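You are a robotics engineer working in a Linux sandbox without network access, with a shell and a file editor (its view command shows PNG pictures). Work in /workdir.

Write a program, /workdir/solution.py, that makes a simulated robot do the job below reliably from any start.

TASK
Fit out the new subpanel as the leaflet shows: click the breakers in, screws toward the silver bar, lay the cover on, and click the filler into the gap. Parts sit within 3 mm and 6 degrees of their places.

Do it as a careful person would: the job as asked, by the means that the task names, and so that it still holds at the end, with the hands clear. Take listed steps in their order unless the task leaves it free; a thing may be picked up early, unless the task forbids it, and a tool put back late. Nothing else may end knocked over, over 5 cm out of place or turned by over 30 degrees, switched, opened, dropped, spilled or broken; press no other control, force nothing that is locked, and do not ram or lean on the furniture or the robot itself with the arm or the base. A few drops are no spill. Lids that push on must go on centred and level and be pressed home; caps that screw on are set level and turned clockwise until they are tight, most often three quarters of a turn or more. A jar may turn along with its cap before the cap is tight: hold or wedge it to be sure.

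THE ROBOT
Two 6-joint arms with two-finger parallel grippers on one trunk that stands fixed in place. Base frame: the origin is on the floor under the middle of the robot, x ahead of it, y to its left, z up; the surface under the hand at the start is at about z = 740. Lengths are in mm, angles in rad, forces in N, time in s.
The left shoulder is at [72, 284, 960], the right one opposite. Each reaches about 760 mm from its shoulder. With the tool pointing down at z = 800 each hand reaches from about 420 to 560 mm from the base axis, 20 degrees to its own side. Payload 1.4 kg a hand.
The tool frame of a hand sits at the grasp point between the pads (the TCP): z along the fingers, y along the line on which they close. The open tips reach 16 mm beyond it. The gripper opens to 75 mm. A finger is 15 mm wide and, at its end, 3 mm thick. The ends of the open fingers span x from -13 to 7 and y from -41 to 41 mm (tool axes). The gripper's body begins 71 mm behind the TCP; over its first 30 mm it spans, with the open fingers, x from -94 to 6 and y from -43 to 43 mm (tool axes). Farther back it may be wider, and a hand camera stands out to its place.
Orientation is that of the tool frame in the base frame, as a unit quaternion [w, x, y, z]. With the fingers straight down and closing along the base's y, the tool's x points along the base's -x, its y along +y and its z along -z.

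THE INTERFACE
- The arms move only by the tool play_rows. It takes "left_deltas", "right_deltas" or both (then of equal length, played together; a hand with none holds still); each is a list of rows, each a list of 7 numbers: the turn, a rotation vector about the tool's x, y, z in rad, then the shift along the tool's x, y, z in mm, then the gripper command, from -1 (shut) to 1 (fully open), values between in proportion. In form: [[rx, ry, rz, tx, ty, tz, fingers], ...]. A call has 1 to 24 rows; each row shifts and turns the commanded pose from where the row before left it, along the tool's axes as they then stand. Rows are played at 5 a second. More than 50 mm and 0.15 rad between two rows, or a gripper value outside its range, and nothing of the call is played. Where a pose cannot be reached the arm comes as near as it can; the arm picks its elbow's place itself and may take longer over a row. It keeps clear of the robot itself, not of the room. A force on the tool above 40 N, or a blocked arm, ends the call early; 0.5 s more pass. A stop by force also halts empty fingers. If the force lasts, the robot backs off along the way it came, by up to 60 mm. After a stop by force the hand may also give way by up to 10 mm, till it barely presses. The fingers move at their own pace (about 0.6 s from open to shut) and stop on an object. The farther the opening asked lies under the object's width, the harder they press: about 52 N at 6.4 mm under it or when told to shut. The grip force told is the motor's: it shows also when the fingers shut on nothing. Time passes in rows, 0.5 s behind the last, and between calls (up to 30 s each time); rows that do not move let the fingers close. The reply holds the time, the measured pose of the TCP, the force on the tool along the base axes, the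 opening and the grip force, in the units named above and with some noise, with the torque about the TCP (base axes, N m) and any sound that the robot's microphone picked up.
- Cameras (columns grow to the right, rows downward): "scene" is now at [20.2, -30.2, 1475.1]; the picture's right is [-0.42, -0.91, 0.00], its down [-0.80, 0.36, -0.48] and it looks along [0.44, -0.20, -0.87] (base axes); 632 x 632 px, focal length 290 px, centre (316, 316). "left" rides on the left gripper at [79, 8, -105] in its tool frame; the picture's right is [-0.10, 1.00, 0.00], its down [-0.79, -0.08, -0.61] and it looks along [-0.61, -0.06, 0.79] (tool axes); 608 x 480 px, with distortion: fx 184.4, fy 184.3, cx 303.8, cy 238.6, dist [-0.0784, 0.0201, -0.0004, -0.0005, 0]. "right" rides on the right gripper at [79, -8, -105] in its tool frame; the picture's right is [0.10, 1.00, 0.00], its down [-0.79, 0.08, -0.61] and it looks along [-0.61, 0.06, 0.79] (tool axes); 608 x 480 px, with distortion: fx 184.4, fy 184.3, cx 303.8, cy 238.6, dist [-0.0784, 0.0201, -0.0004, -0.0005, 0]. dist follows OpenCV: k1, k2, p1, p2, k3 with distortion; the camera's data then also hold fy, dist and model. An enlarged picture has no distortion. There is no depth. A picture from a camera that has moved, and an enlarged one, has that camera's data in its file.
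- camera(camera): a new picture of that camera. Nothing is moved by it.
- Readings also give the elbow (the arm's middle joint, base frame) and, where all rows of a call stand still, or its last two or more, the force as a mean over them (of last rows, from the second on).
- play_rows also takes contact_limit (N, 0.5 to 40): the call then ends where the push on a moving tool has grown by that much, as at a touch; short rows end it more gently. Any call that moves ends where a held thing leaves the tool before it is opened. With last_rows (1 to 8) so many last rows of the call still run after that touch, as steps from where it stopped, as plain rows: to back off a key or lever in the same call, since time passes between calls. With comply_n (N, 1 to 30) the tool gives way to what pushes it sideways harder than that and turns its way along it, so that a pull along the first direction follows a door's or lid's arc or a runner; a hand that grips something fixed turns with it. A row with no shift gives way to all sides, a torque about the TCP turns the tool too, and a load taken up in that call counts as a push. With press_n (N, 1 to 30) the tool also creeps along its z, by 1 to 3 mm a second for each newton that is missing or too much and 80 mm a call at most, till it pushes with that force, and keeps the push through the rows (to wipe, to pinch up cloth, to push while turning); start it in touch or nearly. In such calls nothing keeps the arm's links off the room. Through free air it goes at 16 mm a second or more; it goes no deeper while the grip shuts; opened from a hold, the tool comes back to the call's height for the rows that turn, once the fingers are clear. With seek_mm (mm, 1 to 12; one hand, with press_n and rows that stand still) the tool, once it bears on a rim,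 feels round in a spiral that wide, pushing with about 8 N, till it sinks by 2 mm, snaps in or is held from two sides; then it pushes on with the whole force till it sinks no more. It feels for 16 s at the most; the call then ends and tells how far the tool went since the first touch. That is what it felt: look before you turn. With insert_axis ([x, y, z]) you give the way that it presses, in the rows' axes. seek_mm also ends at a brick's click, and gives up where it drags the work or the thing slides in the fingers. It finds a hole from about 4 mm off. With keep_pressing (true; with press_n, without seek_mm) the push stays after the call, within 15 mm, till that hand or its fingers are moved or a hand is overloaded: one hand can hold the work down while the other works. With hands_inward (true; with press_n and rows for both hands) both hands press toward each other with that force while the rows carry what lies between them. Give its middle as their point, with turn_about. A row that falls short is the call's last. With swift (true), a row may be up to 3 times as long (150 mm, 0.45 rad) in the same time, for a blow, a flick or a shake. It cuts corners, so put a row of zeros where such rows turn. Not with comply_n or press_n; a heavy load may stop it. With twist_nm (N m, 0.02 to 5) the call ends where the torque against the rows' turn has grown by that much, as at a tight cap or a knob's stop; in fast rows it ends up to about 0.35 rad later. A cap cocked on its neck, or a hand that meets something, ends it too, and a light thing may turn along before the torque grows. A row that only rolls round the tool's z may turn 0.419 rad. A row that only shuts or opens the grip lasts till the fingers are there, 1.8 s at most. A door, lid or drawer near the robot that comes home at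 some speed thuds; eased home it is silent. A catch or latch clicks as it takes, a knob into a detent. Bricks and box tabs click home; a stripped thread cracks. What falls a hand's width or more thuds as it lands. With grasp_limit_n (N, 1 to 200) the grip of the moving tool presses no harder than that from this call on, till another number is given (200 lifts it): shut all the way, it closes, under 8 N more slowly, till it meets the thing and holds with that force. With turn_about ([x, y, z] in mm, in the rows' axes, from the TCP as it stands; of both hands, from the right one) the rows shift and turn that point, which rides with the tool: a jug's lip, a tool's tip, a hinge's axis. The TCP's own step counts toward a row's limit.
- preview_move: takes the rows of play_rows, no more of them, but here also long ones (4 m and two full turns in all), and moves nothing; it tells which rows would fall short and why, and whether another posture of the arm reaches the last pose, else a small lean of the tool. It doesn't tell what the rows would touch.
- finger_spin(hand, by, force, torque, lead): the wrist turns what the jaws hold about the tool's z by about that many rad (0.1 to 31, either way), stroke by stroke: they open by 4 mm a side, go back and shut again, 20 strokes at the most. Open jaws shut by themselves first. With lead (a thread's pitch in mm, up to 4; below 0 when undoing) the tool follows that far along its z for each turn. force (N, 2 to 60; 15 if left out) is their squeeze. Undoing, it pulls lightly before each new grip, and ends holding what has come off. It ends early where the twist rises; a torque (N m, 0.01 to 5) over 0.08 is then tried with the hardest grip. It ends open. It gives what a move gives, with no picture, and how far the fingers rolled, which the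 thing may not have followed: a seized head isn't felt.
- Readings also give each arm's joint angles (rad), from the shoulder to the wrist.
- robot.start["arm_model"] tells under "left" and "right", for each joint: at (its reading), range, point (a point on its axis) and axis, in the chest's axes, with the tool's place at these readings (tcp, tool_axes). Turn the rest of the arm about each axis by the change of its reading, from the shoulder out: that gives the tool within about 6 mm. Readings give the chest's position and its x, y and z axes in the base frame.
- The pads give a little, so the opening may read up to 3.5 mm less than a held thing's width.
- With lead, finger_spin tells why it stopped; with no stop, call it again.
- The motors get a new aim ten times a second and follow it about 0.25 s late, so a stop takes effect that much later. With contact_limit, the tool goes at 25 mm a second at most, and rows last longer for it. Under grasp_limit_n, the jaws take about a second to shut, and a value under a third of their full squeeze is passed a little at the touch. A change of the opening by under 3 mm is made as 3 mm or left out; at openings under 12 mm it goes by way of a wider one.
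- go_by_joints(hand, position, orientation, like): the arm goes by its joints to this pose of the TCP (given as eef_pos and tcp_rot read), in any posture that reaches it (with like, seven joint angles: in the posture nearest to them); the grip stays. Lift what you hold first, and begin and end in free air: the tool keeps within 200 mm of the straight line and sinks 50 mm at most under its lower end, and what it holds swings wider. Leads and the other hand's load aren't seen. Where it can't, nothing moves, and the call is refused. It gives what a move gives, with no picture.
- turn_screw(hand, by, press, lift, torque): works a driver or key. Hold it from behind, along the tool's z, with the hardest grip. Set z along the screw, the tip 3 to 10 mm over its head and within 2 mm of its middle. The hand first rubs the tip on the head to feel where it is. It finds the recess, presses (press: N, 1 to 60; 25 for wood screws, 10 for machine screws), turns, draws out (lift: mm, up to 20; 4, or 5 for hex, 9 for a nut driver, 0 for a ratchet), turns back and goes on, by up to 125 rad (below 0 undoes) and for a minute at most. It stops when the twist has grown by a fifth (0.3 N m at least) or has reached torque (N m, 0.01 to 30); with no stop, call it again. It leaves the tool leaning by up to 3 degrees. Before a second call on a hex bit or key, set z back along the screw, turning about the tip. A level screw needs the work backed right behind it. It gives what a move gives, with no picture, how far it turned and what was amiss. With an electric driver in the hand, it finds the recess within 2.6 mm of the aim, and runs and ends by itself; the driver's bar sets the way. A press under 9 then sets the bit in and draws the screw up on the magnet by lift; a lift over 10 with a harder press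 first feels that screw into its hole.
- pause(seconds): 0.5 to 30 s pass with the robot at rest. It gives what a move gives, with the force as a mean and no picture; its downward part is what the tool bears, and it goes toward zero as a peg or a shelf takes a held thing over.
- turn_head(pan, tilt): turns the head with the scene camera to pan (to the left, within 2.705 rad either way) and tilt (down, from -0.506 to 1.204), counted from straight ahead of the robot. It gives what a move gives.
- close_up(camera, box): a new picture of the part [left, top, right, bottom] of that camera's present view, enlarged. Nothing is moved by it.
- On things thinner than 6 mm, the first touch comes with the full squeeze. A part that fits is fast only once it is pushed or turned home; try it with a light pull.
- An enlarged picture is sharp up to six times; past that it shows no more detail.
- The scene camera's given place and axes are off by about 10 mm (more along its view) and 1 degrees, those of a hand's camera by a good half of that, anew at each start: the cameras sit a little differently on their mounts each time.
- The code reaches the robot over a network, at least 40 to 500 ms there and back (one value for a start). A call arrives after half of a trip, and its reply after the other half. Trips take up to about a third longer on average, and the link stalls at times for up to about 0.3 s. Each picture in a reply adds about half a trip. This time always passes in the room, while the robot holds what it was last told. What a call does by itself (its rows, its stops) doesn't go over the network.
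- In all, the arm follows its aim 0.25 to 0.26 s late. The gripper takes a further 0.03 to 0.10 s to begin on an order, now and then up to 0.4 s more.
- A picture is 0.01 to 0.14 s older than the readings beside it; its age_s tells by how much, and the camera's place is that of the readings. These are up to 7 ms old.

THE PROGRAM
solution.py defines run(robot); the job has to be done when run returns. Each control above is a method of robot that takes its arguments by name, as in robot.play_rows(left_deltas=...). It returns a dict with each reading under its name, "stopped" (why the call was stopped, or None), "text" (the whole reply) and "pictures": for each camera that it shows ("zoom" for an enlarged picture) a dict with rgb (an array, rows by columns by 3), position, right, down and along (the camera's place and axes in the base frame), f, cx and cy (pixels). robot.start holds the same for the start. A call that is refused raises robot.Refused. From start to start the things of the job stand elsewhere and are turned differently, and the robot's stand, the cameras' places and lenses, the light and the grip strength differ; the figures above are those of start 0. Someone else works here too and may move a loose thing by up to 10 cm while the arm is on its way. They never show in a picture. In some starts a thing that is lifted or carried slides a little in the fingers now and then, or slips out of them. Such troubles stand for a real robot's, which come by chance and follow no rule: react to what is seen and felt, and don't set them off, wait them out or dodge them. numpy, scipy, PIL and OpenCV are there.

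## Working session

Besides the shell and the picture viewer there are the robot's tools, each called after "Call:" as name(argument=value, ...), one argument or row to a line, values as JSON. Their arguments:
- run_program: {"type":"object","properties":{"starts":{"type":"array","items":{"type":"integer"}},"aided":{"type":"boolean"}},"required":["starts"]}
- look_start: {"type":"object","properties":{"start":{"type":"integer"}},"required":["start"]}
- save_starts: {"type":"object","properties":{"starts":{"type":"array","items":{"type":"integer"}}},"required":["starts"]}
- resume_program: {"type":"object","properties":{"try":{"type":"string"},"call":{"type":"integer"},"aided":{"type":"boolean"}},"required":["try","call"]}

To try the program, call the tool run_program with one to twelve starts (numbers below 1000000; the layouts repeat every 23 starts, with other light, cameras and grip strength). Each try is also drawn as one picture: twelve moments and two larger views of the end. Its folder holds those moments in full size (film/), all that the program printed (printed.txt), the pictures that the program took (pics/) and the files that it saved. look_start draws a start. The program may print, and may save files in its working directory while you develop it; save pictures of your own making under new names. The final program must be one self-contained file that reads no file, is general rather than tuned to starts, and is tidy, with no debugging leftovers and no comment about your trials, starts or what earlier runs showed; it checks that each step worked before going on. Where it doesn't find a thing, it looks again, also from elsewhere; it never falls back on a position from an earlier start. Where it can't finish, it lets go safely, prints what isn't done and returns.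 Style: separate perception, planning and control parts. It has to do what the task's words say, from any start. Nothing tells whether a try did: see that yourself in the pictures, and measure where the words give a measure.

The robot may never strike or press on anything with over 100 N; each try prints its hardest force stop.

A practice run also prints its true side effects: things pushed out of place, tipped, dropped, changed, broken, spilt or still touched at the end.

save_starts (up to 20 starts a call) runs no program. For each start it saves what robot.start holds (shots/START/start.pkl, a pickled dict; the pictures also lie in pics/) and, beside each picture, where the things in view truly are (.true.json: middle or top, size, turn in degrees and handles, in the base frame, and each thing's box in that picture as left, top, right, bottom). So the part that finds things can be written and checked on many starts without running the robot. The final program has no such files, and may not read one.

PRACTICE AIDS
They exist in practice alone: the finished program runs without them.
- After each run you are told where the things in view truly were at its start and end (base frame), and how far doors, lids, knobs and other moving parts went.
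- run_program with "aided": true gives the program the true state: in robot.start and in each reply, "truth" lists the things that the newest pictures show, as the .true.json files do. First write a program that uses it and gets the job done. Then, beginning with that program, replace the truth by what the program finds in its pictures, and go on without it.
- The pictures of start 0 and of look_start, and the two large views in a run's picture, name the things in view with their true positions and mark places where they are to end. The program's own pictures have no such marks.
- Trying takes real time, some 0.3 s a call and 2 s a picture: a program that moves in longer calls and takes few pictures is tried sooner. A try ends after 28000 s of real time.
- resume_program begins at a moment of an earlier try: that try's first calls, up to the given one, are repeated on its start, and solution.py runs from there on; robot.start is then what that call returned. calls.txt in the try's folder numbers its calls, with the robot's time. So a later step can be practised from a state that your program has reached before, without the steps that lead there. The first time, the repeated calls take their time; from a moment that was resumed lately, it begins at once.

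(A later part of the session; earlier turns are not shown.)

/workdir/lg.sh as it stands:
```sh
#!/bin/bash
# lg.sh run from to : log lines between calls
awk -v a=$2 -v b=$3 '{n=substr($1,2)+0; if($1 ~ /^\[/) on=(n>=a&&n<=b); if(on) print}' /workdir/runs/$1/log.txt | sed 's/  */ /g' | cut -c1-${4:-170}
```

```bash
cd /workdir; cat src/m_site.py src/n_skills.py
```

```text
# ======================================================================================
# Planning: the things on the table, and what to do with them next
# ======================================================================================

SHELF = Block((-200, 160), sym(420), (0, 900))
WALL = Block((950, 1100), sym(1500), (0, 2000))
COVER_SEAT = pose(None, [0, 0, 60.0])
FILLER_SEAT = pose(None, [slot_x(GAP_SLOT), SLOT_LINE + 0.25, 71.3])


def breaker_seat(slot):
    return pose(None, [slot_x(slot), SLOT_LINE, SLOT_FLOOR - 0.8])


class Site:
    """The things of the job. A part that is in its seat becomes a piece of the panel."""

    def __init__(self, belief, arms):
        self.arms = arms
        self.leaflet, self.panel = Thing(belief, "leaflet", leaflet_shape()), Thing(belief, "panel", panel_shape())
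        self.cover, self.filler = Thing(belief, "cover", cover_shape()), Thing(belief, "filler", filler_shape())
        single, double = breaker_shape(12.6), breaker_shape(25.2)
        breakers = [Breaker(belief, kind, double if kind == "double" else single) for kind in LEAFLET.values()]
        self.things = [self.leaflet, self.panel, self.cover, self.filler, *breakers]
        self.seated, self.routers, self.all_holds, self.spots = [], {}, {}, None

    def placed(self):
        return [t for t in self.things if t.anchor is not None]

    def loose(self, kind):
        return [t for t in self.things if t.kind == kind]

    def loose_breakers(self):
        return [t for t in self.things if isinstance(t, Breaker)]

    def sort_breakers(self):
        """Deal the kinds out anew among the loose breakers, by all that has been seen of them."""
        breakers = self.loose_breakers()
        costs = np.reshape([b.misfits[other.kind] + 1e3 * (b.shape is not other.shape) - 0.1 * (b is other)
                            for b in breakers for other in breakers], (len(breakers),) * 2)
        for breaker, kind in zip(breakers, [breakers[k].kind for k in linear_sum_assignment(costs)[1]]):
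            breaker.kind = kind

    def attach(self, part, seat):
        self.things.remove(part)
        self.seated.append((part, seat))
        self.panel.shape = self.panel.shape.joined(part.shape, seat)

    def taken(self, seat):
        return any(np.allclose(seat, other) for _, other in self.seated)

    def filled(self):
        return [slot for slot in LEAFLET if self.taken(breaker_seat(slot))]

    def obstacles(self, *but, more=()):
        blocks = [b.moved(T) for t, T in ((t, t.T) for t in self.placed() if t not in but) for b in t.shape.blocks]
        return Obstacles([*blocks, *more, SHELF, WALL])

    def obstacles_round(self, seat):
        """The obstacles without the part in a seat."""
        blocks = [b.moved(self.panel.T) for b in self.panel.shape.blocks if not np.allclose(b.frame, seat)]
        return self.obstacles(self.panel, more=blocks)

    def room_to_lie(self, part):
        """A measure of the room that a part has at a stack of poses. The panel's fins go into a breaker."""
        blocks = [b.moved(self.panel.T) for b in self.panel.shape.blocks if b.half[0] > HALF_FIN + 0.1]
        obstacles, body = self.obstacles(self.panel, more=blocks), filled(part.shape, 20)
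        return lambda poses: obstacles.room(poses, body)

    def mark_spots(self):
        """Spots for setting things down: in easy reach, and between things that stand on the table."""
        y = np.concatenate([t.corners[:, 1] for t in self.placed()])
        grid = np.array(list(itertools.product(range(270, 586, 45), np.arange(y.min() + 60, y.max() - 80, 45))))
        reach = np.min([np.linalg.norm(grid - arm.kin.base[:2], axis=1) for arm in self.arms], 0)
        self.spots = grid[reach < 540]

    def router(self, part):
        if part.shape not in self.routers:
            rests = [UPRIGHT, ON_SIDE, ON_SIDE.T] if isinstance(part, Breaker) else [UPRIGHT]
            grasps = {"cover": cover_grasps, "filler": filler_grasps}.get(part.kind, breaker_grasps)(part.shape)
            self.routers[part.shape] = Router(self.arms, part.shape, grasps, rests, self.spots)
        return self.routers[part.shape]

    def odd_hold(self, part):
        """For a part that lies in an odd way: the cost, arm and grasp of the best hold to lift it and tip it flat."""
        if part.shape not in self.all_holds:
            grasps = (odd_breaker_grasps if isinstance(part, Breaker) else odd_filler_grasps)(part.shape)
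            self.all_holds[part.shape] = Holds(self.arms, self.router(part).grasps + grasps)
        holds, obstacles = self.all_holds[part.shape], self.obstacles(part)
        options = [(3 * cost + self.leaning_place(arm, part, grasp, inv(grasp.T), obstacles, 2)[0], arm, grasp)
                   for cost, (arm, grasp) in zip(holds.costs_at(part.T, obstacles), holds.holds) if np.isfinite(cost)]
        return min(options, key=lambda option: option[0], default=(np.inf, None, None))

    def leaning_place(self, arm, part, grasp, hold, obstacles, spots=15):
        """The cost and the pose on the table from which a held part best tips into a usual way of lying."""
        room = obstacles.clearance(np.insert(self.spots, 2, TABLE + 30, 1)[:, None], 0.0, cap=120, table=False)
        away = np.abs(np.linalg.norm(self.spots - arm.kin.base[:2], axis=1) - 400)
        best = (np.inf, None)
        for k in np.argsort(0.3 * away - room)[:spots]:
            turns = rot_z(heading(self.spots[k] - arm.kin.base[:2])) @ POSTURES @ hold[:3, :3]
            upright = np.maximum(turns[:, 2, 2], np.abs(turns[:, 2, 0]) if isinstance(part, Breaker) else -1)
            places = np.array([resting(part.shape, R, self.spots[k]) for R in turns])
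            tools = places @ inv(hold)
            costs = 4 * np.arccos(np.minimum(upright, 1)) + strain(arm, tools) + crowding(arm, obstacles, tools, grasp)
            best = min(best, (costs.min() + shortfall(room[k], 55, 110), places[costs.argmin()]), key=lambda b: b[0])
        return best

    def lies_oddly(self, part):
        usual = part.T[2, 2] > 0.9 or isinstance(part, Breaker) and abs(part.T[2, 0]) > 0.9
        return part is not self.cover and (part.astray or not usual)

    def seats(self):
        """The seats that are still free, each with a part for it."""
        seats = [(kind, breaker_seat(slot)) for slot, kind in LEAFLET.items()] + [("cover", COVER_SEAT), ("filler", FILLER_SEAT)]
        return [(self.loose(kind)[0], seat) for kind, seat in seats if not self.taken(seat)]

    def handy_panel_pose(self):
        """Where the panel should stand so that every seat is in easy reach."""
        steps = np.array([(x, y, 0) for x in range(0, -161, -20) for y in (0, -30, 30)])
        places = shifted(np.tile(self.panel.T, (len(steps), 1, 1)), steps)
        worst = np.zeros(len(places))
        for part, seat in self.seats():
            costs = [strain(arm, places @ seat @ grasp.T, 80) + grasp.penalty + 2 * (1 + grasp.T[2, 2])
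                     for arm, grasp in self.router(part).holds if grasp.T[2, 2] < -0.8]
            worst = np.maximum(worst, np.minimum(np.min(costs, 0), 5))
        distance = np.linalg.norm(steps, axis=1)
        return places[np.argmin(worst + 0.004 * distance + 0.3 * (distance > 0))]

    def slot_order(self):
        """The slots from one end of the row to the other, whichever way leaves the hands more room."""
        def cost(order):
            total, before = 0.0, []
            for slot in order:
                part, T = self.loose(LEAFLET[slot])[0], self.panel.T @ breaker_seat(slot)
                obstacles = self.obstacles(*self.loose_breakers(), more=before)
                total += min(self.router(part).costs_at(T, obstacles, 80).min(), 9)
                before = before + [b.moved(T) for b in part.shape.blocks]
            return total
        return min(sorted(LEAFLET), sorted(LEAFLET, reverse=True), key=cost)

    def in_the_way(self, goal):
        """The lane that the panel sweeps on its way to a goal, and the loose things in it."""
        X, Y = np.abs(self.panel.shape.corners).max(0)[:2] + 12
        lane = [Block(sym(X), sym(Y), (0, 60), frame=blend(self.panel.T, goal, t)) for t in (0.25, 0.5, 0.75, 1)]
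        things = [t for t in self.placed() if t not in (self.panel, self.leaflet)]
        body = filled(self.panel.shape, 10)
        way = np.array([blend(self.panel.T, goal, t) for t in np.linspace(0, 1, 9)])
        rooms = [Obstacles([b.moved(t.T) for b in t.shape.blocks]).room(way, body, table=False) for t in things]
        return lane, [t for t, room in zip(things, rooms) if room.min() < min(room[0] - 1, 14)]

    def push_for(self, thing, wish):
        """The plan of the best push for a thing, or None."""
        blocks, length = thing.shape.blocks, {"panel": 130, "cover": 90, "filler": 30}.get(thing.kind, 50)
        if thing is self.panel:
            blocks = blocks[:4]
        faces = faces_of(thing, blocks, 16 if thing is self.panel else 14, thing not in (self.panel, self.cover))
        return plan_push(self.arms, thing, faces, self.obstacles(thing), wish, length)

    def toward_hands(self, part):
        """A wish for a thing to lie nearer to an arm and in the open; of the cover, one end of its window first."""
        radius, obstacles = np.linalg.norm(np.ptp(part.corners, axis=0)[:2]) / 2.8, self.obstacles(part)
        base = min((a.kin.base[:2] for a in self.arms), key=lambda b: np.linalg.norm(part.middle[:2] - b))
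        ends = np.array([[x, SLOT_LINE, 0, 1] for x in sym(130)]).T
        low, high = self.spots.min(0), self.spots.max(0)

        def wish(poses):
            middles = (poses @ np.r_[part.shape.middle, 1])[:, :2]
            reach = np.linalg.norm(middles - base, axis=1)
            room = obstacles.room(poses, np.array([[*part.shape.middle, radius]]), cap=70, table=False)
            outside = np.linalg.norm(middles - np.clip(middles, low, high + [300, 0]), axis=1)
            cost = np.abs(reach - np.clip(reach, 330, 430)) + 0.5 * (70 - room) + outside
            if part is self.cover:
                cost += 2 * np.maximum(np.linalg.norm((poses @ ends)[:, :2] - base[:, None], axis=1).min(1) - 540, 0)
            return cost
        return wish

    def toward_pose(self, goal):
        def wish(poses):
            turn = np.linalg.norm(poses[:, :3, 0] - goal[:3, 0], axis=1)
            return np.linalg.norm(poses[:, :3, 3] - goal[:3, 3], axis=1) + 120 * turn
        return wish
# ======================================================================================
# Control: what the hands do. Each skill ends in free air, also when it fails.
# ======================================================================================

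class Hands:
    def __init__(self, link, site, eyes):
        self.link, self.site, self.eyes, self.arms = link, site, eyes, site.arms
        self.rng, self.parked = np.random.default_rng(0), {}

    def holder(self):
        return next((arm for arm in self.arms if arm.load is not None), None)

    def travel(self, arm, goal, onward=()):
        """Go round everything to a pose, and straight on from there."""
        spheres = hand_spheres(max(arm.opening, arm.read("finger_gap")))
        if arm.load is not None:
            body = filled(arm.load.shape)
            spheres = np.concatenate([spheres, np.column_stack([apply(arm.hold, body[:, :3]), body[:, 3]])])
        self.parked.pop(arm, None)
        for detours in range(3):
            path = find_path(arm, self.site.obstacles(), spheres, goal, self.rng, 2 * detours)
            if path is None:
                break
            for k in range(0, len(path), 12):
                arm.follow(path[k:k + 12])
            if gap(arm.pose(), goal)[0] < 35:
                arm.settle(goal, 2.5, 1.5)
                return arm.follow(onward, 12)
        raise Setback(f"no free way for the {arm.side} hand")

    def park(self, arm, swing=80.0):
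        if self.parked.get(arm) != swing:
            R = rot_z(swing if arm.side == "left" else -swing)
            self.travel(arm, pose(R @ DOWN, arm.kin.base * [1, 1, 0] + R @ [240, 0, 1000]))
            self.parked[arm] = swing

    def make_way(self, arm):
        for other in self.arms:
            if other is not arm and other not in self.parked:
                self.park(other)

    def highest(self, arm, T, height):
        """The pose as high over T as the arm gets, up to a height."""
        poses = np.array([raised(T, h) for h in np.linspace(height, 0, 7)])
        _, reach, turn, _ = arm.solve(poses)
        return poses[np.argmax((reach > 3) & (turn > 0.04))]

    def hover(self, arm, T, height):
        self.make_way(arm)
        self.travel(arm, self.highest(arm, T, height))

    def lookout(self, arm, point):
        """A pose from which the hand's camera has a point of the table in sight, clear of the fingers; or None."""
        turns = [rot_z(heading(point - arm.kin.base)) @ rot_y(-tilt) @ DOWN for tilt in range(0, 61, 10)]
        poses = np.array([pose(R, point - R @ (arm.mount[:3, 3] + distance * unit([-0.15, 0, 1])))
                          for distance in range(320, 900, 60) for R in turns])
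        _, reach, turn, _ = arm.solve(poses)
        good = (reach > 10) & (turn > 0.25) & (self.site.obstacles().room(poses, hand_spheres(OPEN), cap=60) > 50)
        return poses[good.argmax()] if good.any() else None

    def view(self, arm, point):
        lookout = self.lookout(arm, point)
        if lookout is None:
            raise Setback(f"the {arm.side} hand gets no view of the table")
        arm.opening = OPEN
        self.hover(arm, lookout, 0)

    def find(self, arm, thing, view=None):
        view = self.eyes.look(arm, thing, view)
        if view is None:
            if thing is not self.site.panel and thing is not self.site.cover:
                thing.lose(thing.middle)
            raise Setback(f"the {thing.kind} is not where it was")
        return view

    def find_load(self, arm, view=None):
        if self.eyes.look_in_hand(arm, view) is None:
            arm.still(3)
            if self.eyes.look_in_hand(arm, None, 4.0) is None:
                raise Setback(f"cannot make out how the {arm.load.kind} sits in the hand")

    def calibrate(self, arm):
        """Learn the camera's place on the hand and the arm's errors, by looking at the panel."""
        found = False
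        for offset in ([-80, 60, 0], [40, -60, 0]):
            self.view(arm, self.site.panel.middle + offset)
            found = found or calibrate_mount(arm)
            self.find(arm, self.site.panel)

    def close_in(self, arm, tool, grasp):
        """Bring the open fingers the last bit of the way to tool(), and shut them."""
        arm.settle(tool(16), 1.0, 1.0)
        if arm.follow([tool()], 5, contact_limit=20):
            raise Setback("the fingers met something on the way in")
        arm.settle(tool())
        arm.set_opening(0)
        if not -4.5 < arm.read("finger_gap") - grasp.width < 1.5:
            raise Setback("the fingers missed their hold")

    def pick(self, arm, part, grasp):
        """Pick a part up, unless a closer look shows that the grasp does not suit."""
        tool = lambda back=0.0: backed(part.T @ grasp.T, back)
        arm.opening, planned = grasp.opening, part.T
        suits = lambda: gap(planned, part.T)[1] < 45 and workable(arm, self.site.obstacles(part), tool(), arm.opening)
        self.hover(arm, tool(BACK_OFF), 50)
        part.loosen(5, 4)
        self.find(arm, part)
        if not suits():
            return
        self.travel(arm, tool(BACK_OFF), [tool(16)])
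        try:
            self.find(arm, part)
            if not suits():
                return arm.follow([backed(arm.pose(), BACK_OFF)], 12)
            self.close_in(arm, tool, grasp)
        except Setback:
            grasp.penalty += 0.3
            self.let_go(arm, grasp)
            raise
        arm.load, arm.grasp, arm.hold, part.anchor = part, grasp, inv(grasp.T), None
        arm.shift(25 * EZ, 8)
        self.find_load(arm)
        if part.astray:
            arm.follow([self.highest(arm, arm.pose(), 70)], 8)

    def let_go(self, arm, grasp):
        arm.load = None
        arm.set_opening(grasp.opening)
        clear = raised(arm.pose(), 7)
        arm.follow([clear, backed(clear, BACK_OFF - 5)], 7)

    def let_down(self, arm, place):
        """Lower the load till it touches the table, and let go of it. Gives the pose that it had then."""
        tool = lambda: place @ inv(arm.hold)
        self.hover(arm, raised(tool(), 25), 0)
        self.find_load(arm)
        arm.follow([raised(tool(), 10)], 8)
        arm.settle(raised(tool(), 10), 1.5, 1.0)
        if arm.feel_down(tool(), 4, 12) > 9:
            arm.shift(30 * EZ)
            raise Setback(f"something is under the {arm.load.kind}")
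        arm.bear(1.5)
        reached = arm.pose() @ arm.hold
        arm.load.lose(apply(reached, arm.load.shape.middle))
        self.let_go(arm, arm.grasp)
        return reached

    def set_down(self, arm, place):
        part, reached = arm.load, self.let_down(arm, place)
        part.put(shifted(place, (reached - place)[:3, 3] * [1, 1, 0]), 5, 4)
        self.find(arm, part)

    def shove_along(self, arm, start, way):
        if arm.feel_down(start, 10) > 4:
            raise Setback("the fingers do not get down beside what they are to push")
        for part in np.array_split(way, -(-len(way) // 3)):
            arm.follow(part, 8)
        arm.settle(way[-1], 2.0, 2.0)
        arm.bear(0)
        arm.bear(0)
        arm.shift(5 * unit((start - way[-1])[:3, 3]))

    def drag_along(self, arm, start, way, press=7.0):
        if not -15 < arm.feel_down(start, 0, 16) < 2:
            raise Setback("the fingers do not come down on what they are to drag")
        height = arm.pose()[2, 3]
        for T in [arm.pose()] * 3 + way + way[-1:]:
            here = arm.pose()[2, 3]
            if here < height - 8:
                break
            arm.follow([raised(T, here - T[2, 3] - 0.55 * (press - arm.read("force")[2]))], 8)
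        arm.relax()

    def push(self, thing, arm, drags, tools, expected):
        """Slide a thing with the shut fingers, along tool poses that were planned for where it seemed to be."""
        planned = thing.T
        arm.opening = 0.0
        self.hover(arm, tools[0], 30)
        thing.loosen(4, 3)
        self.find(arm, thing)
        if gap(planned, thing.T)[0] > 20:
            return
        self.travel(arm, thing.T @ inv(planned) @ tools[0])
        self.find(arm, thing)
        above, start, *way = thing.T @ inv(planned) @ np.array(tools)
        expected = thing.T @ inv(planned) @ expected
        arm.follow([raised(start, 22)], 8)
        arm.settle(raised(start, 22), 1.0, 1.0)
        try:
            if drags:
                self.drag_along(arm, start, way)
            else:
                self.shove_along(arm, start, way)
        finally:
            arm.shift(45 * EZ)
        thing.put(blend(thing.T, expected, 0.8), 6 + 0.25 * gap(thing.T, expected)[0], 10)
        self.view(arm, thing.middle)
        self.find(arm, thing)

    def sight(self, arm, seat):
        """Find the panel round a seat, and the load, in one picture."""
        corners = arm.load.shape.corners
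        points = np.concatenate([apply(self.site.panel.T @ seat, corners), apply(arm.pose() @ arm.hold, corners)])
        self.find_load(arm, self.find(arm, self.site.panel, self.eyes.shoot(arm, points, 40)))

    def lower_into(self, arm, seat, stages, beyond=0.0):
        """Bring the load down by stages of (offset along the row, height), with a look at each. Gives the height left."""
        panel = self.site.panel
        tool = lambda aside, height: panel.T @ shifted(seat, [aside, 0, height]) @ inv(arm.hold)
        self.hover(arm, tool(*stages[0]), 0)
        panel.loosen(3, 2)
        self.find(arm, panel)
        self.find_load(arm)
        for (_, height), (aside, lower) in zip(stages, stages[1:]):
            arm.settle(tool(aside, height), 0.5, 0.3)
            left = arm.feel_down(tool(aside, lower), *((0, 0) if lower else (height, beyond)))
            if left > 3.5 or not lower:
                return left + lower
            arm.settle(tool(aside, lower), 1.0, 0.5, 1)
            self.sight(arm, seat)

    def press_home(self, arm, clicks, most=36.0):
        """Push down till more clicks than some count have been heard, then take the push away."""
        for force in [*np.arange(6, most, 2.5), most, most]:
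            if self.link.clicks > clicks:
                break
            arm.bear(force)
        arm.relax()

    def resists_pull(self, arm):
        height = arm.pose()[2, 3]
        for _ in range(4):
            arm.bear(-7)
            if arm.pose()[2, 3] > height + 4:
                return False
        arm.relax()
        return True

    def install(self, arm, seat, stages, clicks):
        """Put the load in its seat and let go of it there."""
        part, panel = arm.load, self.site.panel
        height = lambda: (inv(panel.T @ seat) @ arm.pose() @ arm.hold)[2, 3]
        for _ in range(3):
            before = self.link.clicks
            try:
                left = self.lower_into(arm, seat, stages, 0 if clicks else 6)
                if clicks and left < 8:
                    self.press_home(arm, before)
                    home = self.link.clicks > before or self.resists_pull(arm)
                else:
                    arm.bear(1.5)
                    home = not clicks and left < 3
                if home:
                    self.site.attach(part, seat)
                    return self.let_go(arm, arm.grasp)
            finally:
                if arm.load is not None and height() < stages[0][1] - 5:
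                    arm.shift((stages[0][1] - height()) * EZ, 8)
        arm.grasp.penalty += 0.5
        raise Setback(f"the {part.kind} does not go into its seat")

    def press_again(self, arm, grasp, seat):
        """Take hold of a part in its seat and push it home once more."""
        panel = self.site.panel
        tool = lambda back=0.0: backed(panel.T @ seat @ grasp.T, back)
        arm.opening = grasp.opening
        self.hover(arm, tool(BACK_OFF), 30)
        panel.loosen(3, 2)
        self.find(arm, panel)
        self.travel(arm, tool(BACK_OFF), [tool(16)])
        try:
            self.find(arm, panel)
            self.close_in(arm, tool, grasp)
            self.press_home(arm, self.link.clicks, 28)
        finally:
            self.let_go(arm, grasp)
```

```bash
cd /workdir; ls runs/035_start3/ck_* ; ./lg.sh 035_start3 1030 1075 220; cat tmp/dev.py
```

```text
runs/035_start3/ck_clear_hands.pkl
runs/035_start3/ck_fit_breaker1.5.pkl
runs/035_start3/ck_fit_breaker10.pkl
runs/035_start3/ck_fit_breaker3.pkl
runs/035_start3/ck_fit_breaker4.pkl
runs/035_start3/ck_fit_breaker5.pkl
runs/035_start3/ck_fit_breaker6.pkl
runs/035_start3/ck_fit_breaker8.pkl
runs/035_start3/ck_fit_breaker9.pkl
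runs/035_start3/ck_make_panel_handy.pkl
runs/035_start3/ck_prepare.pkl
[1032 1385] look right panel #179 sc 0.77 least 0.77 merit 0.77 moved [-0.3 3.4 1.4] 0.8deg 
[1033 1385] inhand #180 sc 0.68 least 0.68 merit 0.67 moved [-0. 0.1 -1.9] 1.5deg off nominal [ 1.1 0.1 -1.4] [ 0.3 1.5 -0. ] 
[1038 1391] feel left 0.1 [-3.7, 0.6, -0.3]
[1040 1392] look right panel #181 sc 0.75 least 0.75 merit 0.74 moved [ 0.5 -1.1 0.3] 0.3deg 
[1040 1392] inhand #182 sc 0.79 least 0.79 merit 0.79 moved [ 0.1 0. -0.1] 0.3deg off nominal [ 1.1 0. -1.5] [ 0.1 1.7 -0.1] 
[1040 1392] rel [ 2.3 0.1 41.7] [-0.1 -0.2 0.3]
[1040 1392] lowered [ 2.3 0.1 41.7] [-0.1 -0.2 0.3] F [3.8, 0.2, -0.6]
[1040 1392] DROP fifteen (np.int64(4), 42)
[1041 1394] PRINT Setback: dropped fifteen
[1053 1402] look head leaflet #182 sc 0.85 least 0.85 merit 0.84 moved [ 0. -0. -0.2] 0.2deg 
[1053 1402] look head panel #182 sc 0.72 least 0.72 merit 0.71 moved [-0.1 -1. 0.2] 0.7deg 
[1053 1402] look head cover #182 sc 0.64 least 0.64 merit 0.64 moved [ 0. 0. -0.2] 0.2deg 
[1053 1402] look head filler #182 sc 0.81 least 0.81 merit 0.81 moved [ 0. 0.1 -0. ] 0.0deg 
[1053 1402] look head twenty #182 sc 0.69 least 0.69 merit 0.69 moved [-0. -0. 0.1] 0.1deg sure 6.5 0.40 
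[1053 1402] look_for_fallen fifteen [ 489.4 -141.4 866.4]
[1055 1402] hunt #183 13s [ 513. -141.] T:[ 484. -140. 795.] t0 | 1.43 [ 489. -136. 794.] t1 | 1.38 [ 489. -136. 794.] t1 | 1.31 [ 461. -131. 811.] t157
[1059 1435] look right panel #184 sc 0.75 least 0.75 merit 0.74 moved [-1.3 -0.4 -0.8] 0.3deg 
[1060 1435] choose True [ 489. -136.2 793.8] t1 True
[1060 1435] look head fifteen #193 sc 0.89 least 0.04 merit 0.86 moved [ 3.3 24.2 -1.5] 1.1deg sure 0.0 0.40 
[1060 1435] look right fifteen #194 sc 0.63 least 0.63 merit 0.62 moved [-3.1 1.2 3. ] 1.0deg sure 0.5 0.34 col t4.7 f3.0 g3.6 d6.4 
[1060 1435] survey [('lea', [847, -143]), ('pan', [480, -47]), ('cov', [799, 348]), ('fil', [440, -567]), ('fif', [489, -112]), ('twe', [474, 304])]
[1060 1435] PRINT Setback: cannot get a good hold of the fifteen
[1073 1448] look head leaflet #194 sc 0.85 least 0.85 merit 0.84 moved [ 0. 0. -0.2] 0.3deg 
[1073 1448] look head panel #194 sc 0.72 least 0.72 merit 0.71 moved [-0. 0.1 0.2] 0.5deg 
[1073 1448] look head cover #194 sc 0.64 least 0.64 merit 0.64 moved [ 0. -0. -0.2] 0.3deg 
[1073 1448] look head filler #194 sc 0.81 least 0.81 merit 0.81 moved [-0. -0.1 -0. ] 0.1deg 
[1073 1448] look head fifteen #194 sc 0.78 least 0.78 merit 0.78 moved [-0.3 -0.7 0.6] 1.4deg sure 0.9 0.39 
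[1073 1448] look head twenty #194 sc 0.68 least 0.68 merit 0.68 moved [0. 0. 0.] 0.1deg sure 7.0 0.40 
[1073 1448] survey [('lea', [847, -143]), ('pan', [480, -47]), ('cov', [799, 348]), ('fil', [440, -567]), ('fif', [489, -113]), ('twe', [474, 304])]
[1073 1448] PRINT Setback: cannot get a good hold of the fifteen
import pickle,time,os,sys,types,traceback,functools
np.set_printoptions(precision=1,suppress=True,linewidth=200)
CFG=dict(resume=None,stop=None)
_S=dict(n=0,calls=0,job=None,t0=time.time(),tag='')
_F=[]
def log(*a):
    if not _F: _F.append(open('log.txt','w'))
    _print('[%d %.0f]'%(_S['calls'],_S['job'].link.last['time'] if _S['job'] else 0),*a,file=_F[0],flush=True)
import builtins
_print=builtins.print
def print(*a): log('PRINT',*a); _print('[%d]'%_S['calls'],*[str(x)[:110] for x in a])
_call=Link.call
def call(self,name,**k):
    r=_call(self,name,**k); _S['calls']+=1
    if name=='play_rows':
        side='left' if 'left_deltas' in k else 'right'
        heard=[l for l in r['text'].split('\n') if l.startswith('heard')]
        if (r['stopped'] and 'as much as' not in r['stopped']) or heard: log('   !',side,r['stopped'],heard,r[side+'_force'],r[side+'_finger_gap'])
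    return r
Link.call=call
_bf=Eyes.best_fit
def best_fit(self,view,shape,T,spread,pivot,solids,slides=()):
    fit=_bf(self,view,shape,T,spread,pivot,solids,slides); _S['fit']=fit
    if view.width<1000:
        _S['n']+=1
        im=(255*(view.rgb/255.)**.7).astype(np.uint8).copy()
        for p in Edges(view,shape,fit.T,3,solids).pixels: cv2.circle(im,tuple(np.round(p*16).astype(int)),12,(0,255,0),-1,cv2.LINE_AA,4)
        cv2.putText(im,'#%d %s %.2f'%(_S['n'],_S['tag'],fit.score),(5,18),0,.6,(255,0,0),2)
        cv2.imwrite('n%03d.jpg'%_S['n'],im[:,:,::-1],[1,80])
        if 'cover' in _S['tag'] or 'filler' in _S['tag'] or (_S['tag']=='panel' and _S['job'].site.cover not in _S['job'].site.things):
            pickle.dump(dict(jpg=cv2.imencode('.jpg',view.rgb,[1,95])[1],f=view.f,centre=view.centre,cam=view.T,tool=view.tool,T=fit.T,prior=T,spread=spread,pivot=pivot,solids=solids,tag=_S['tag'],score=fit.score),open('v%03d.pkl'%_S['n'],'wb'))
    _S['txt']='#%d sc %.2f least %.2f merit %.2f moved %s %.1fdeg'%(_S['n'],fit.score,fit.quality,fit.merit,twist_between(T,fit.T,pivot)[:3],gap(T,fit.T)[1])
    return fit
Eyes.best_fit=best_fit
_look=Eyes.look
def truth_of(thing,p):
    t=_S['job'].link.last.get('truth')
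    if not t: return ''
    t=t['things'] if isinstance(t,dict) else t
    t=[x for x in t if 'centre' in x and (thing.kind.split()[0] in x['name'] if thing.kind!='panel' else x['name']=='new subpanel')]
    if not t: return ' T:unseen'
    x=min(t,key=lambda x:np.linalg.norm(np.array(x['centre'])-p)); d=np.array(x['centre'])-p
    return ' T:%s tilt%s'%(d[:2].round(),x['tilt']) if np.linalg.norm(d[:2])>14 else ''
def look(self,sensor,thing,view=None,least=0.4):
    _S['tag']=thing.kind; v=_look(self,sensor,thing,view,least); x=''
    if isinstance(thing,Breaker):
        x='sure %.1f %.2f'%(thing.sure_of_ends,thing.sure_of_nose)
        if v is not None and isinstance(sensor,Arm):
            m=colour_misfits(v,thing.shape,thing.T,self.screens(sensor,v,thing)); x+=' col '+' '.join('%s%.1f'%(k[0],m[k]) for k in m)
    log('    look',getattr(sensor,'side','head'),thing.kind,_S['txt'],x,truth_of(thing,thing.middle) if isinstance(sensor,Arm) else '','' if v is not None else 'FAILED'); return v
Eyes.look=look
_lih=Eyes.look_in_hand
def lih(self,arm,view=None,doubt=1.0):
    _S['tag']='hand '+arm.load.kind; v=_lih(self,arm,view,doubt); D=inv(arm.grasp.T)@inv(arm.hold)
    log('    inhand',_S['txt'],'off nominal',D[:3,3],np.degrees(rotvec(D[:3,:3])),'' if v is not None else 'FAILED'); return v
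Eyes.look_in_hand=lih
def desc(g):
    if abs(g.T[0,1])>.9 and g.width>20: return 'W%s/%d'%(g.T[1:3,2].round(1),g.area)
    d=g.T[:3,2]; return ('N%+.0f'%np.degrees(np.arctan2(-d[0]-d[1],-d[2])) if g.width<51 else 'H')+'/%d'%g.area
def wrap_(cls,name,before=None,after=None):
    f=getattr(cls,name)
    def g(self,*a,**k):
        if before: before(self,*a,**k)
        r=f(self,*a,**k)
        if after: after(self,r,*a,**k)
        return r
    setattr(cls,name,g)
wrap_(Hands,'pick',lambda s,a,p,g:log('  pick',a.side,p.kind,desc(g),p.middle))
wrap_(Hands,'let_down',lambda s,a,P:(_S.pop('seat',0),None)[1] or log('  set_down',a.side,apply(P,a.load.shape.middle),P[2,:3]))
wrap_(Hands,'push',lambda s,t,a,dr,tools,e:log('  drag' if dr else '  push',a.side,t.kind,t.middle,'->',apply(e,t.shape.middle),'at',apply(inv(t.T),apply(tools[1],PAD))),lambda s,r,t,*a:log('  pushed to',t.middle,'%.0f'%heading(t.T[:3,0])))
wrap_(Hands,'install',lambda s,a,seat,*r:(_S.update(seat=seat),log('  install',a.side,a.load.kind,desc(a.grasp))))
def rel(a): 
    D=inv(_S['job'].site.panel.T@_S['seat'])@a.pose()@a.hold; return '%s %s'%(D[:3,3],np.degrees(rotvec(D[:3,:3])))
wrap_(Hands,'sight',None,lambda s,r,a,seat:log('    rel',rel(a)))
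wrap_(Hands,'lower_into',None,lambda s,r,a,*x:log('    lowered',rel(a),'F',a.read('force')))
wrap_(Hands,'press_home',None,lambda s,r,a,*x:log('    pressed',s.link.clicks,rel(a) if a.load else '','F',a.read('force')))
wrap_(Hands,'press_again',lambda s,a,g,seat:log('  press_again',a.side,desc(g),seat[:3,3]))
wrap_(Arm,'feel_down',None,lambda s,r,*a:log('    feel left %.1f'%r,s.read('force')))
wrap_(Arm,'bear',None,lambda s,r,f:log('      bear %.1f'%f,s.read('force'),s.read('wrist_torque'),rel(s) if s.load is not None and 'seat' in _S else ''))
wrap_(Job,'look_near',lambda s,p:log('  look_near',p))
wrap_(Arm,'set_opening',None,lambda s,r,o:log('    opening %.0f ->'%o,s.read('finger_gap'),s.read('force')))
wrap_(Job,'look_for_fallen',lambda s,t,p:(_S.update(hunted=t),log('  look_for_fallen',t.kind,t.lost_near)))
_finds=Hunt.finds
def finds(self,seats):
    t0=time.time(); job=_S['job']; r=_finds(self,seats); _S['n']+=1; kind=_S['hunted'].kind
    t=job.link.last.get('truth') or []; t=t['things'] if isinstance(t,dict) else t; t=[x for x in t if 'centre' in x and kind.split()[0] in x['name']]
    v=self.change.view
    pickle.dump(dict(rgb=self.view.rgb,f=self.view.f,centre=self.view.centre,cam=self.view.T,kind=kind,solids=self.solids,spot=self.spot,truth=t,seats=seats,map=(self.change.map*127).astype(np.int8),plan=(v.f,v.centre,v.T),
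        blocks=[(b.low,b.high,x.T@b.frame) for x in job.site.placed() for b in x.shape.blocks],found=r),open('h%03d.pkl'%_S['n'],'wb'))
    im=(255*(self.view.rgb/255.)**.7).astype(np.uint8).copy()
    for fs,c in zip(r,((0,255,0),)):
        for p in Edges(self.view,self.shape,fs[1],3,self.solids).pixels: cv2.circle(im,tuple(np.round(p*16).astype(int)),12,c,-1,cv2.LINE_AA,4)
    cv2.imwrite('n%03d.jpg'%_S['n'],im[:,:,::-1],[1,80])
    t=min(t,key=lambda x:np.linalg.norm(np.array(x['centre'])-self.spot),default=None)
    log('    hunt #%d %.0fs'%(_S['n'],time.time()-t0),self.spot[:2].round(),t and 'T:%s t%.0f'%(np.round(t['centre']),t['tilt']),*['| %.2f %s t%.0f'%(w,apply(T,self.shape.middle).round(),np.degrees(np.arccos(T[2,2]))) for w,T in r[:3]]); return r
Hunt.finds=finds
wrap_(Eyes,'choose',lambda s,a,t,f:_S.update(tag='choose'),lambda s,r,a,t,f:log('    choose',r is not None,t.middle,'t%.0f'%np.degrees(np.arccos(min(t.T[2,2],1))),t.astray))
_follow=Arm.follow
def follow(self,poses,step=40.,turn=7.,**k):
    r=_follow(self,poses,step,turn,**k)
    if len(poses) and step>=40:
        d,a=gap(self.pose(),poses[-1])
        if d>8 or a>3: log('    path end error %.1f mm %.1f deg'%(d,a),self.side,poses[0][:3,3],poses[-1][:3,3],self.pose()[:3,3],len(poses),self.joints().round(2).tolist(),[l for l in self.link.last['text'].split('\n') if not l.startswith(('left','right','chest','head','time'))])
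    return r
Arm.follow=follow
_cm=calibrate_mount
def calibrate_mount(arm):
    r=_cm(arm); log('  mount',arm.side,r,(arm.mount-arm.mount_told)[:3,3],'%.1f'%gap(arm.mount,arm.mount_told)[1]); return r
def _module():
    m=types.ModuleType('sol'); m.__dict__.update(globals()); sys.modules['sol']=m
    for c in list(globals().values()):
        if isinstance(c,type) and c.__module__==__name__: c.__module__='sol'
def save(job,name):
    _module(); r=job.link.robot; job.link.robot=None; [os.remove(f) for f in os.listdir('.') if f.startswith('ck_secure')]; job.link.last.pop('pictures',None)
    pickle.dump((job,_S['calls']),open(name,'wb')); job.link.robot=r
class Stop(Exception): pass
_att=Job.attempt
def attempt(self,step,*a):
    name=step.__name__+''.join(str(x) for x in a if np.isscalar(x))
    log('STEP',name,'real %.0f'%(time.time()-_S['t0'])); save(self,'ck_%s.pkl'%name)
    if name==CFG['stop']: raise Stop
    return _att(self,step,*a)
Job.attempt=attempt
wrap_(Job,'look_round',None,lambda s,r:log('  survey',[(t.kind[:3],t.middle[:2].round().astype(int).tolist()) for t in s.site.placed()]))
def run(robot):
    if CFG.get('main'): _S['job']=job=Job(robot); return CFG['main'](job)
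    if CFG['resume']:
        _module(); job,_S['calls']=pickle.load(open('/workdir/runs/'+CFG['resume'],'rb')); job.link.robot=robot; job.link.last.update(robot.start); job.site.routers.clear()
    else: job=Job(robot)
    _S['job']=job
    try: job.run(); print('FINISHED real %.0f'%(time.time()-_S['t0']))
    except Stop: log('stopped')
    except Exception: log(traceback.format_exc()); _print(traceback.format_exc()[-500:]); save(job,'ck_fail.pkl')
```

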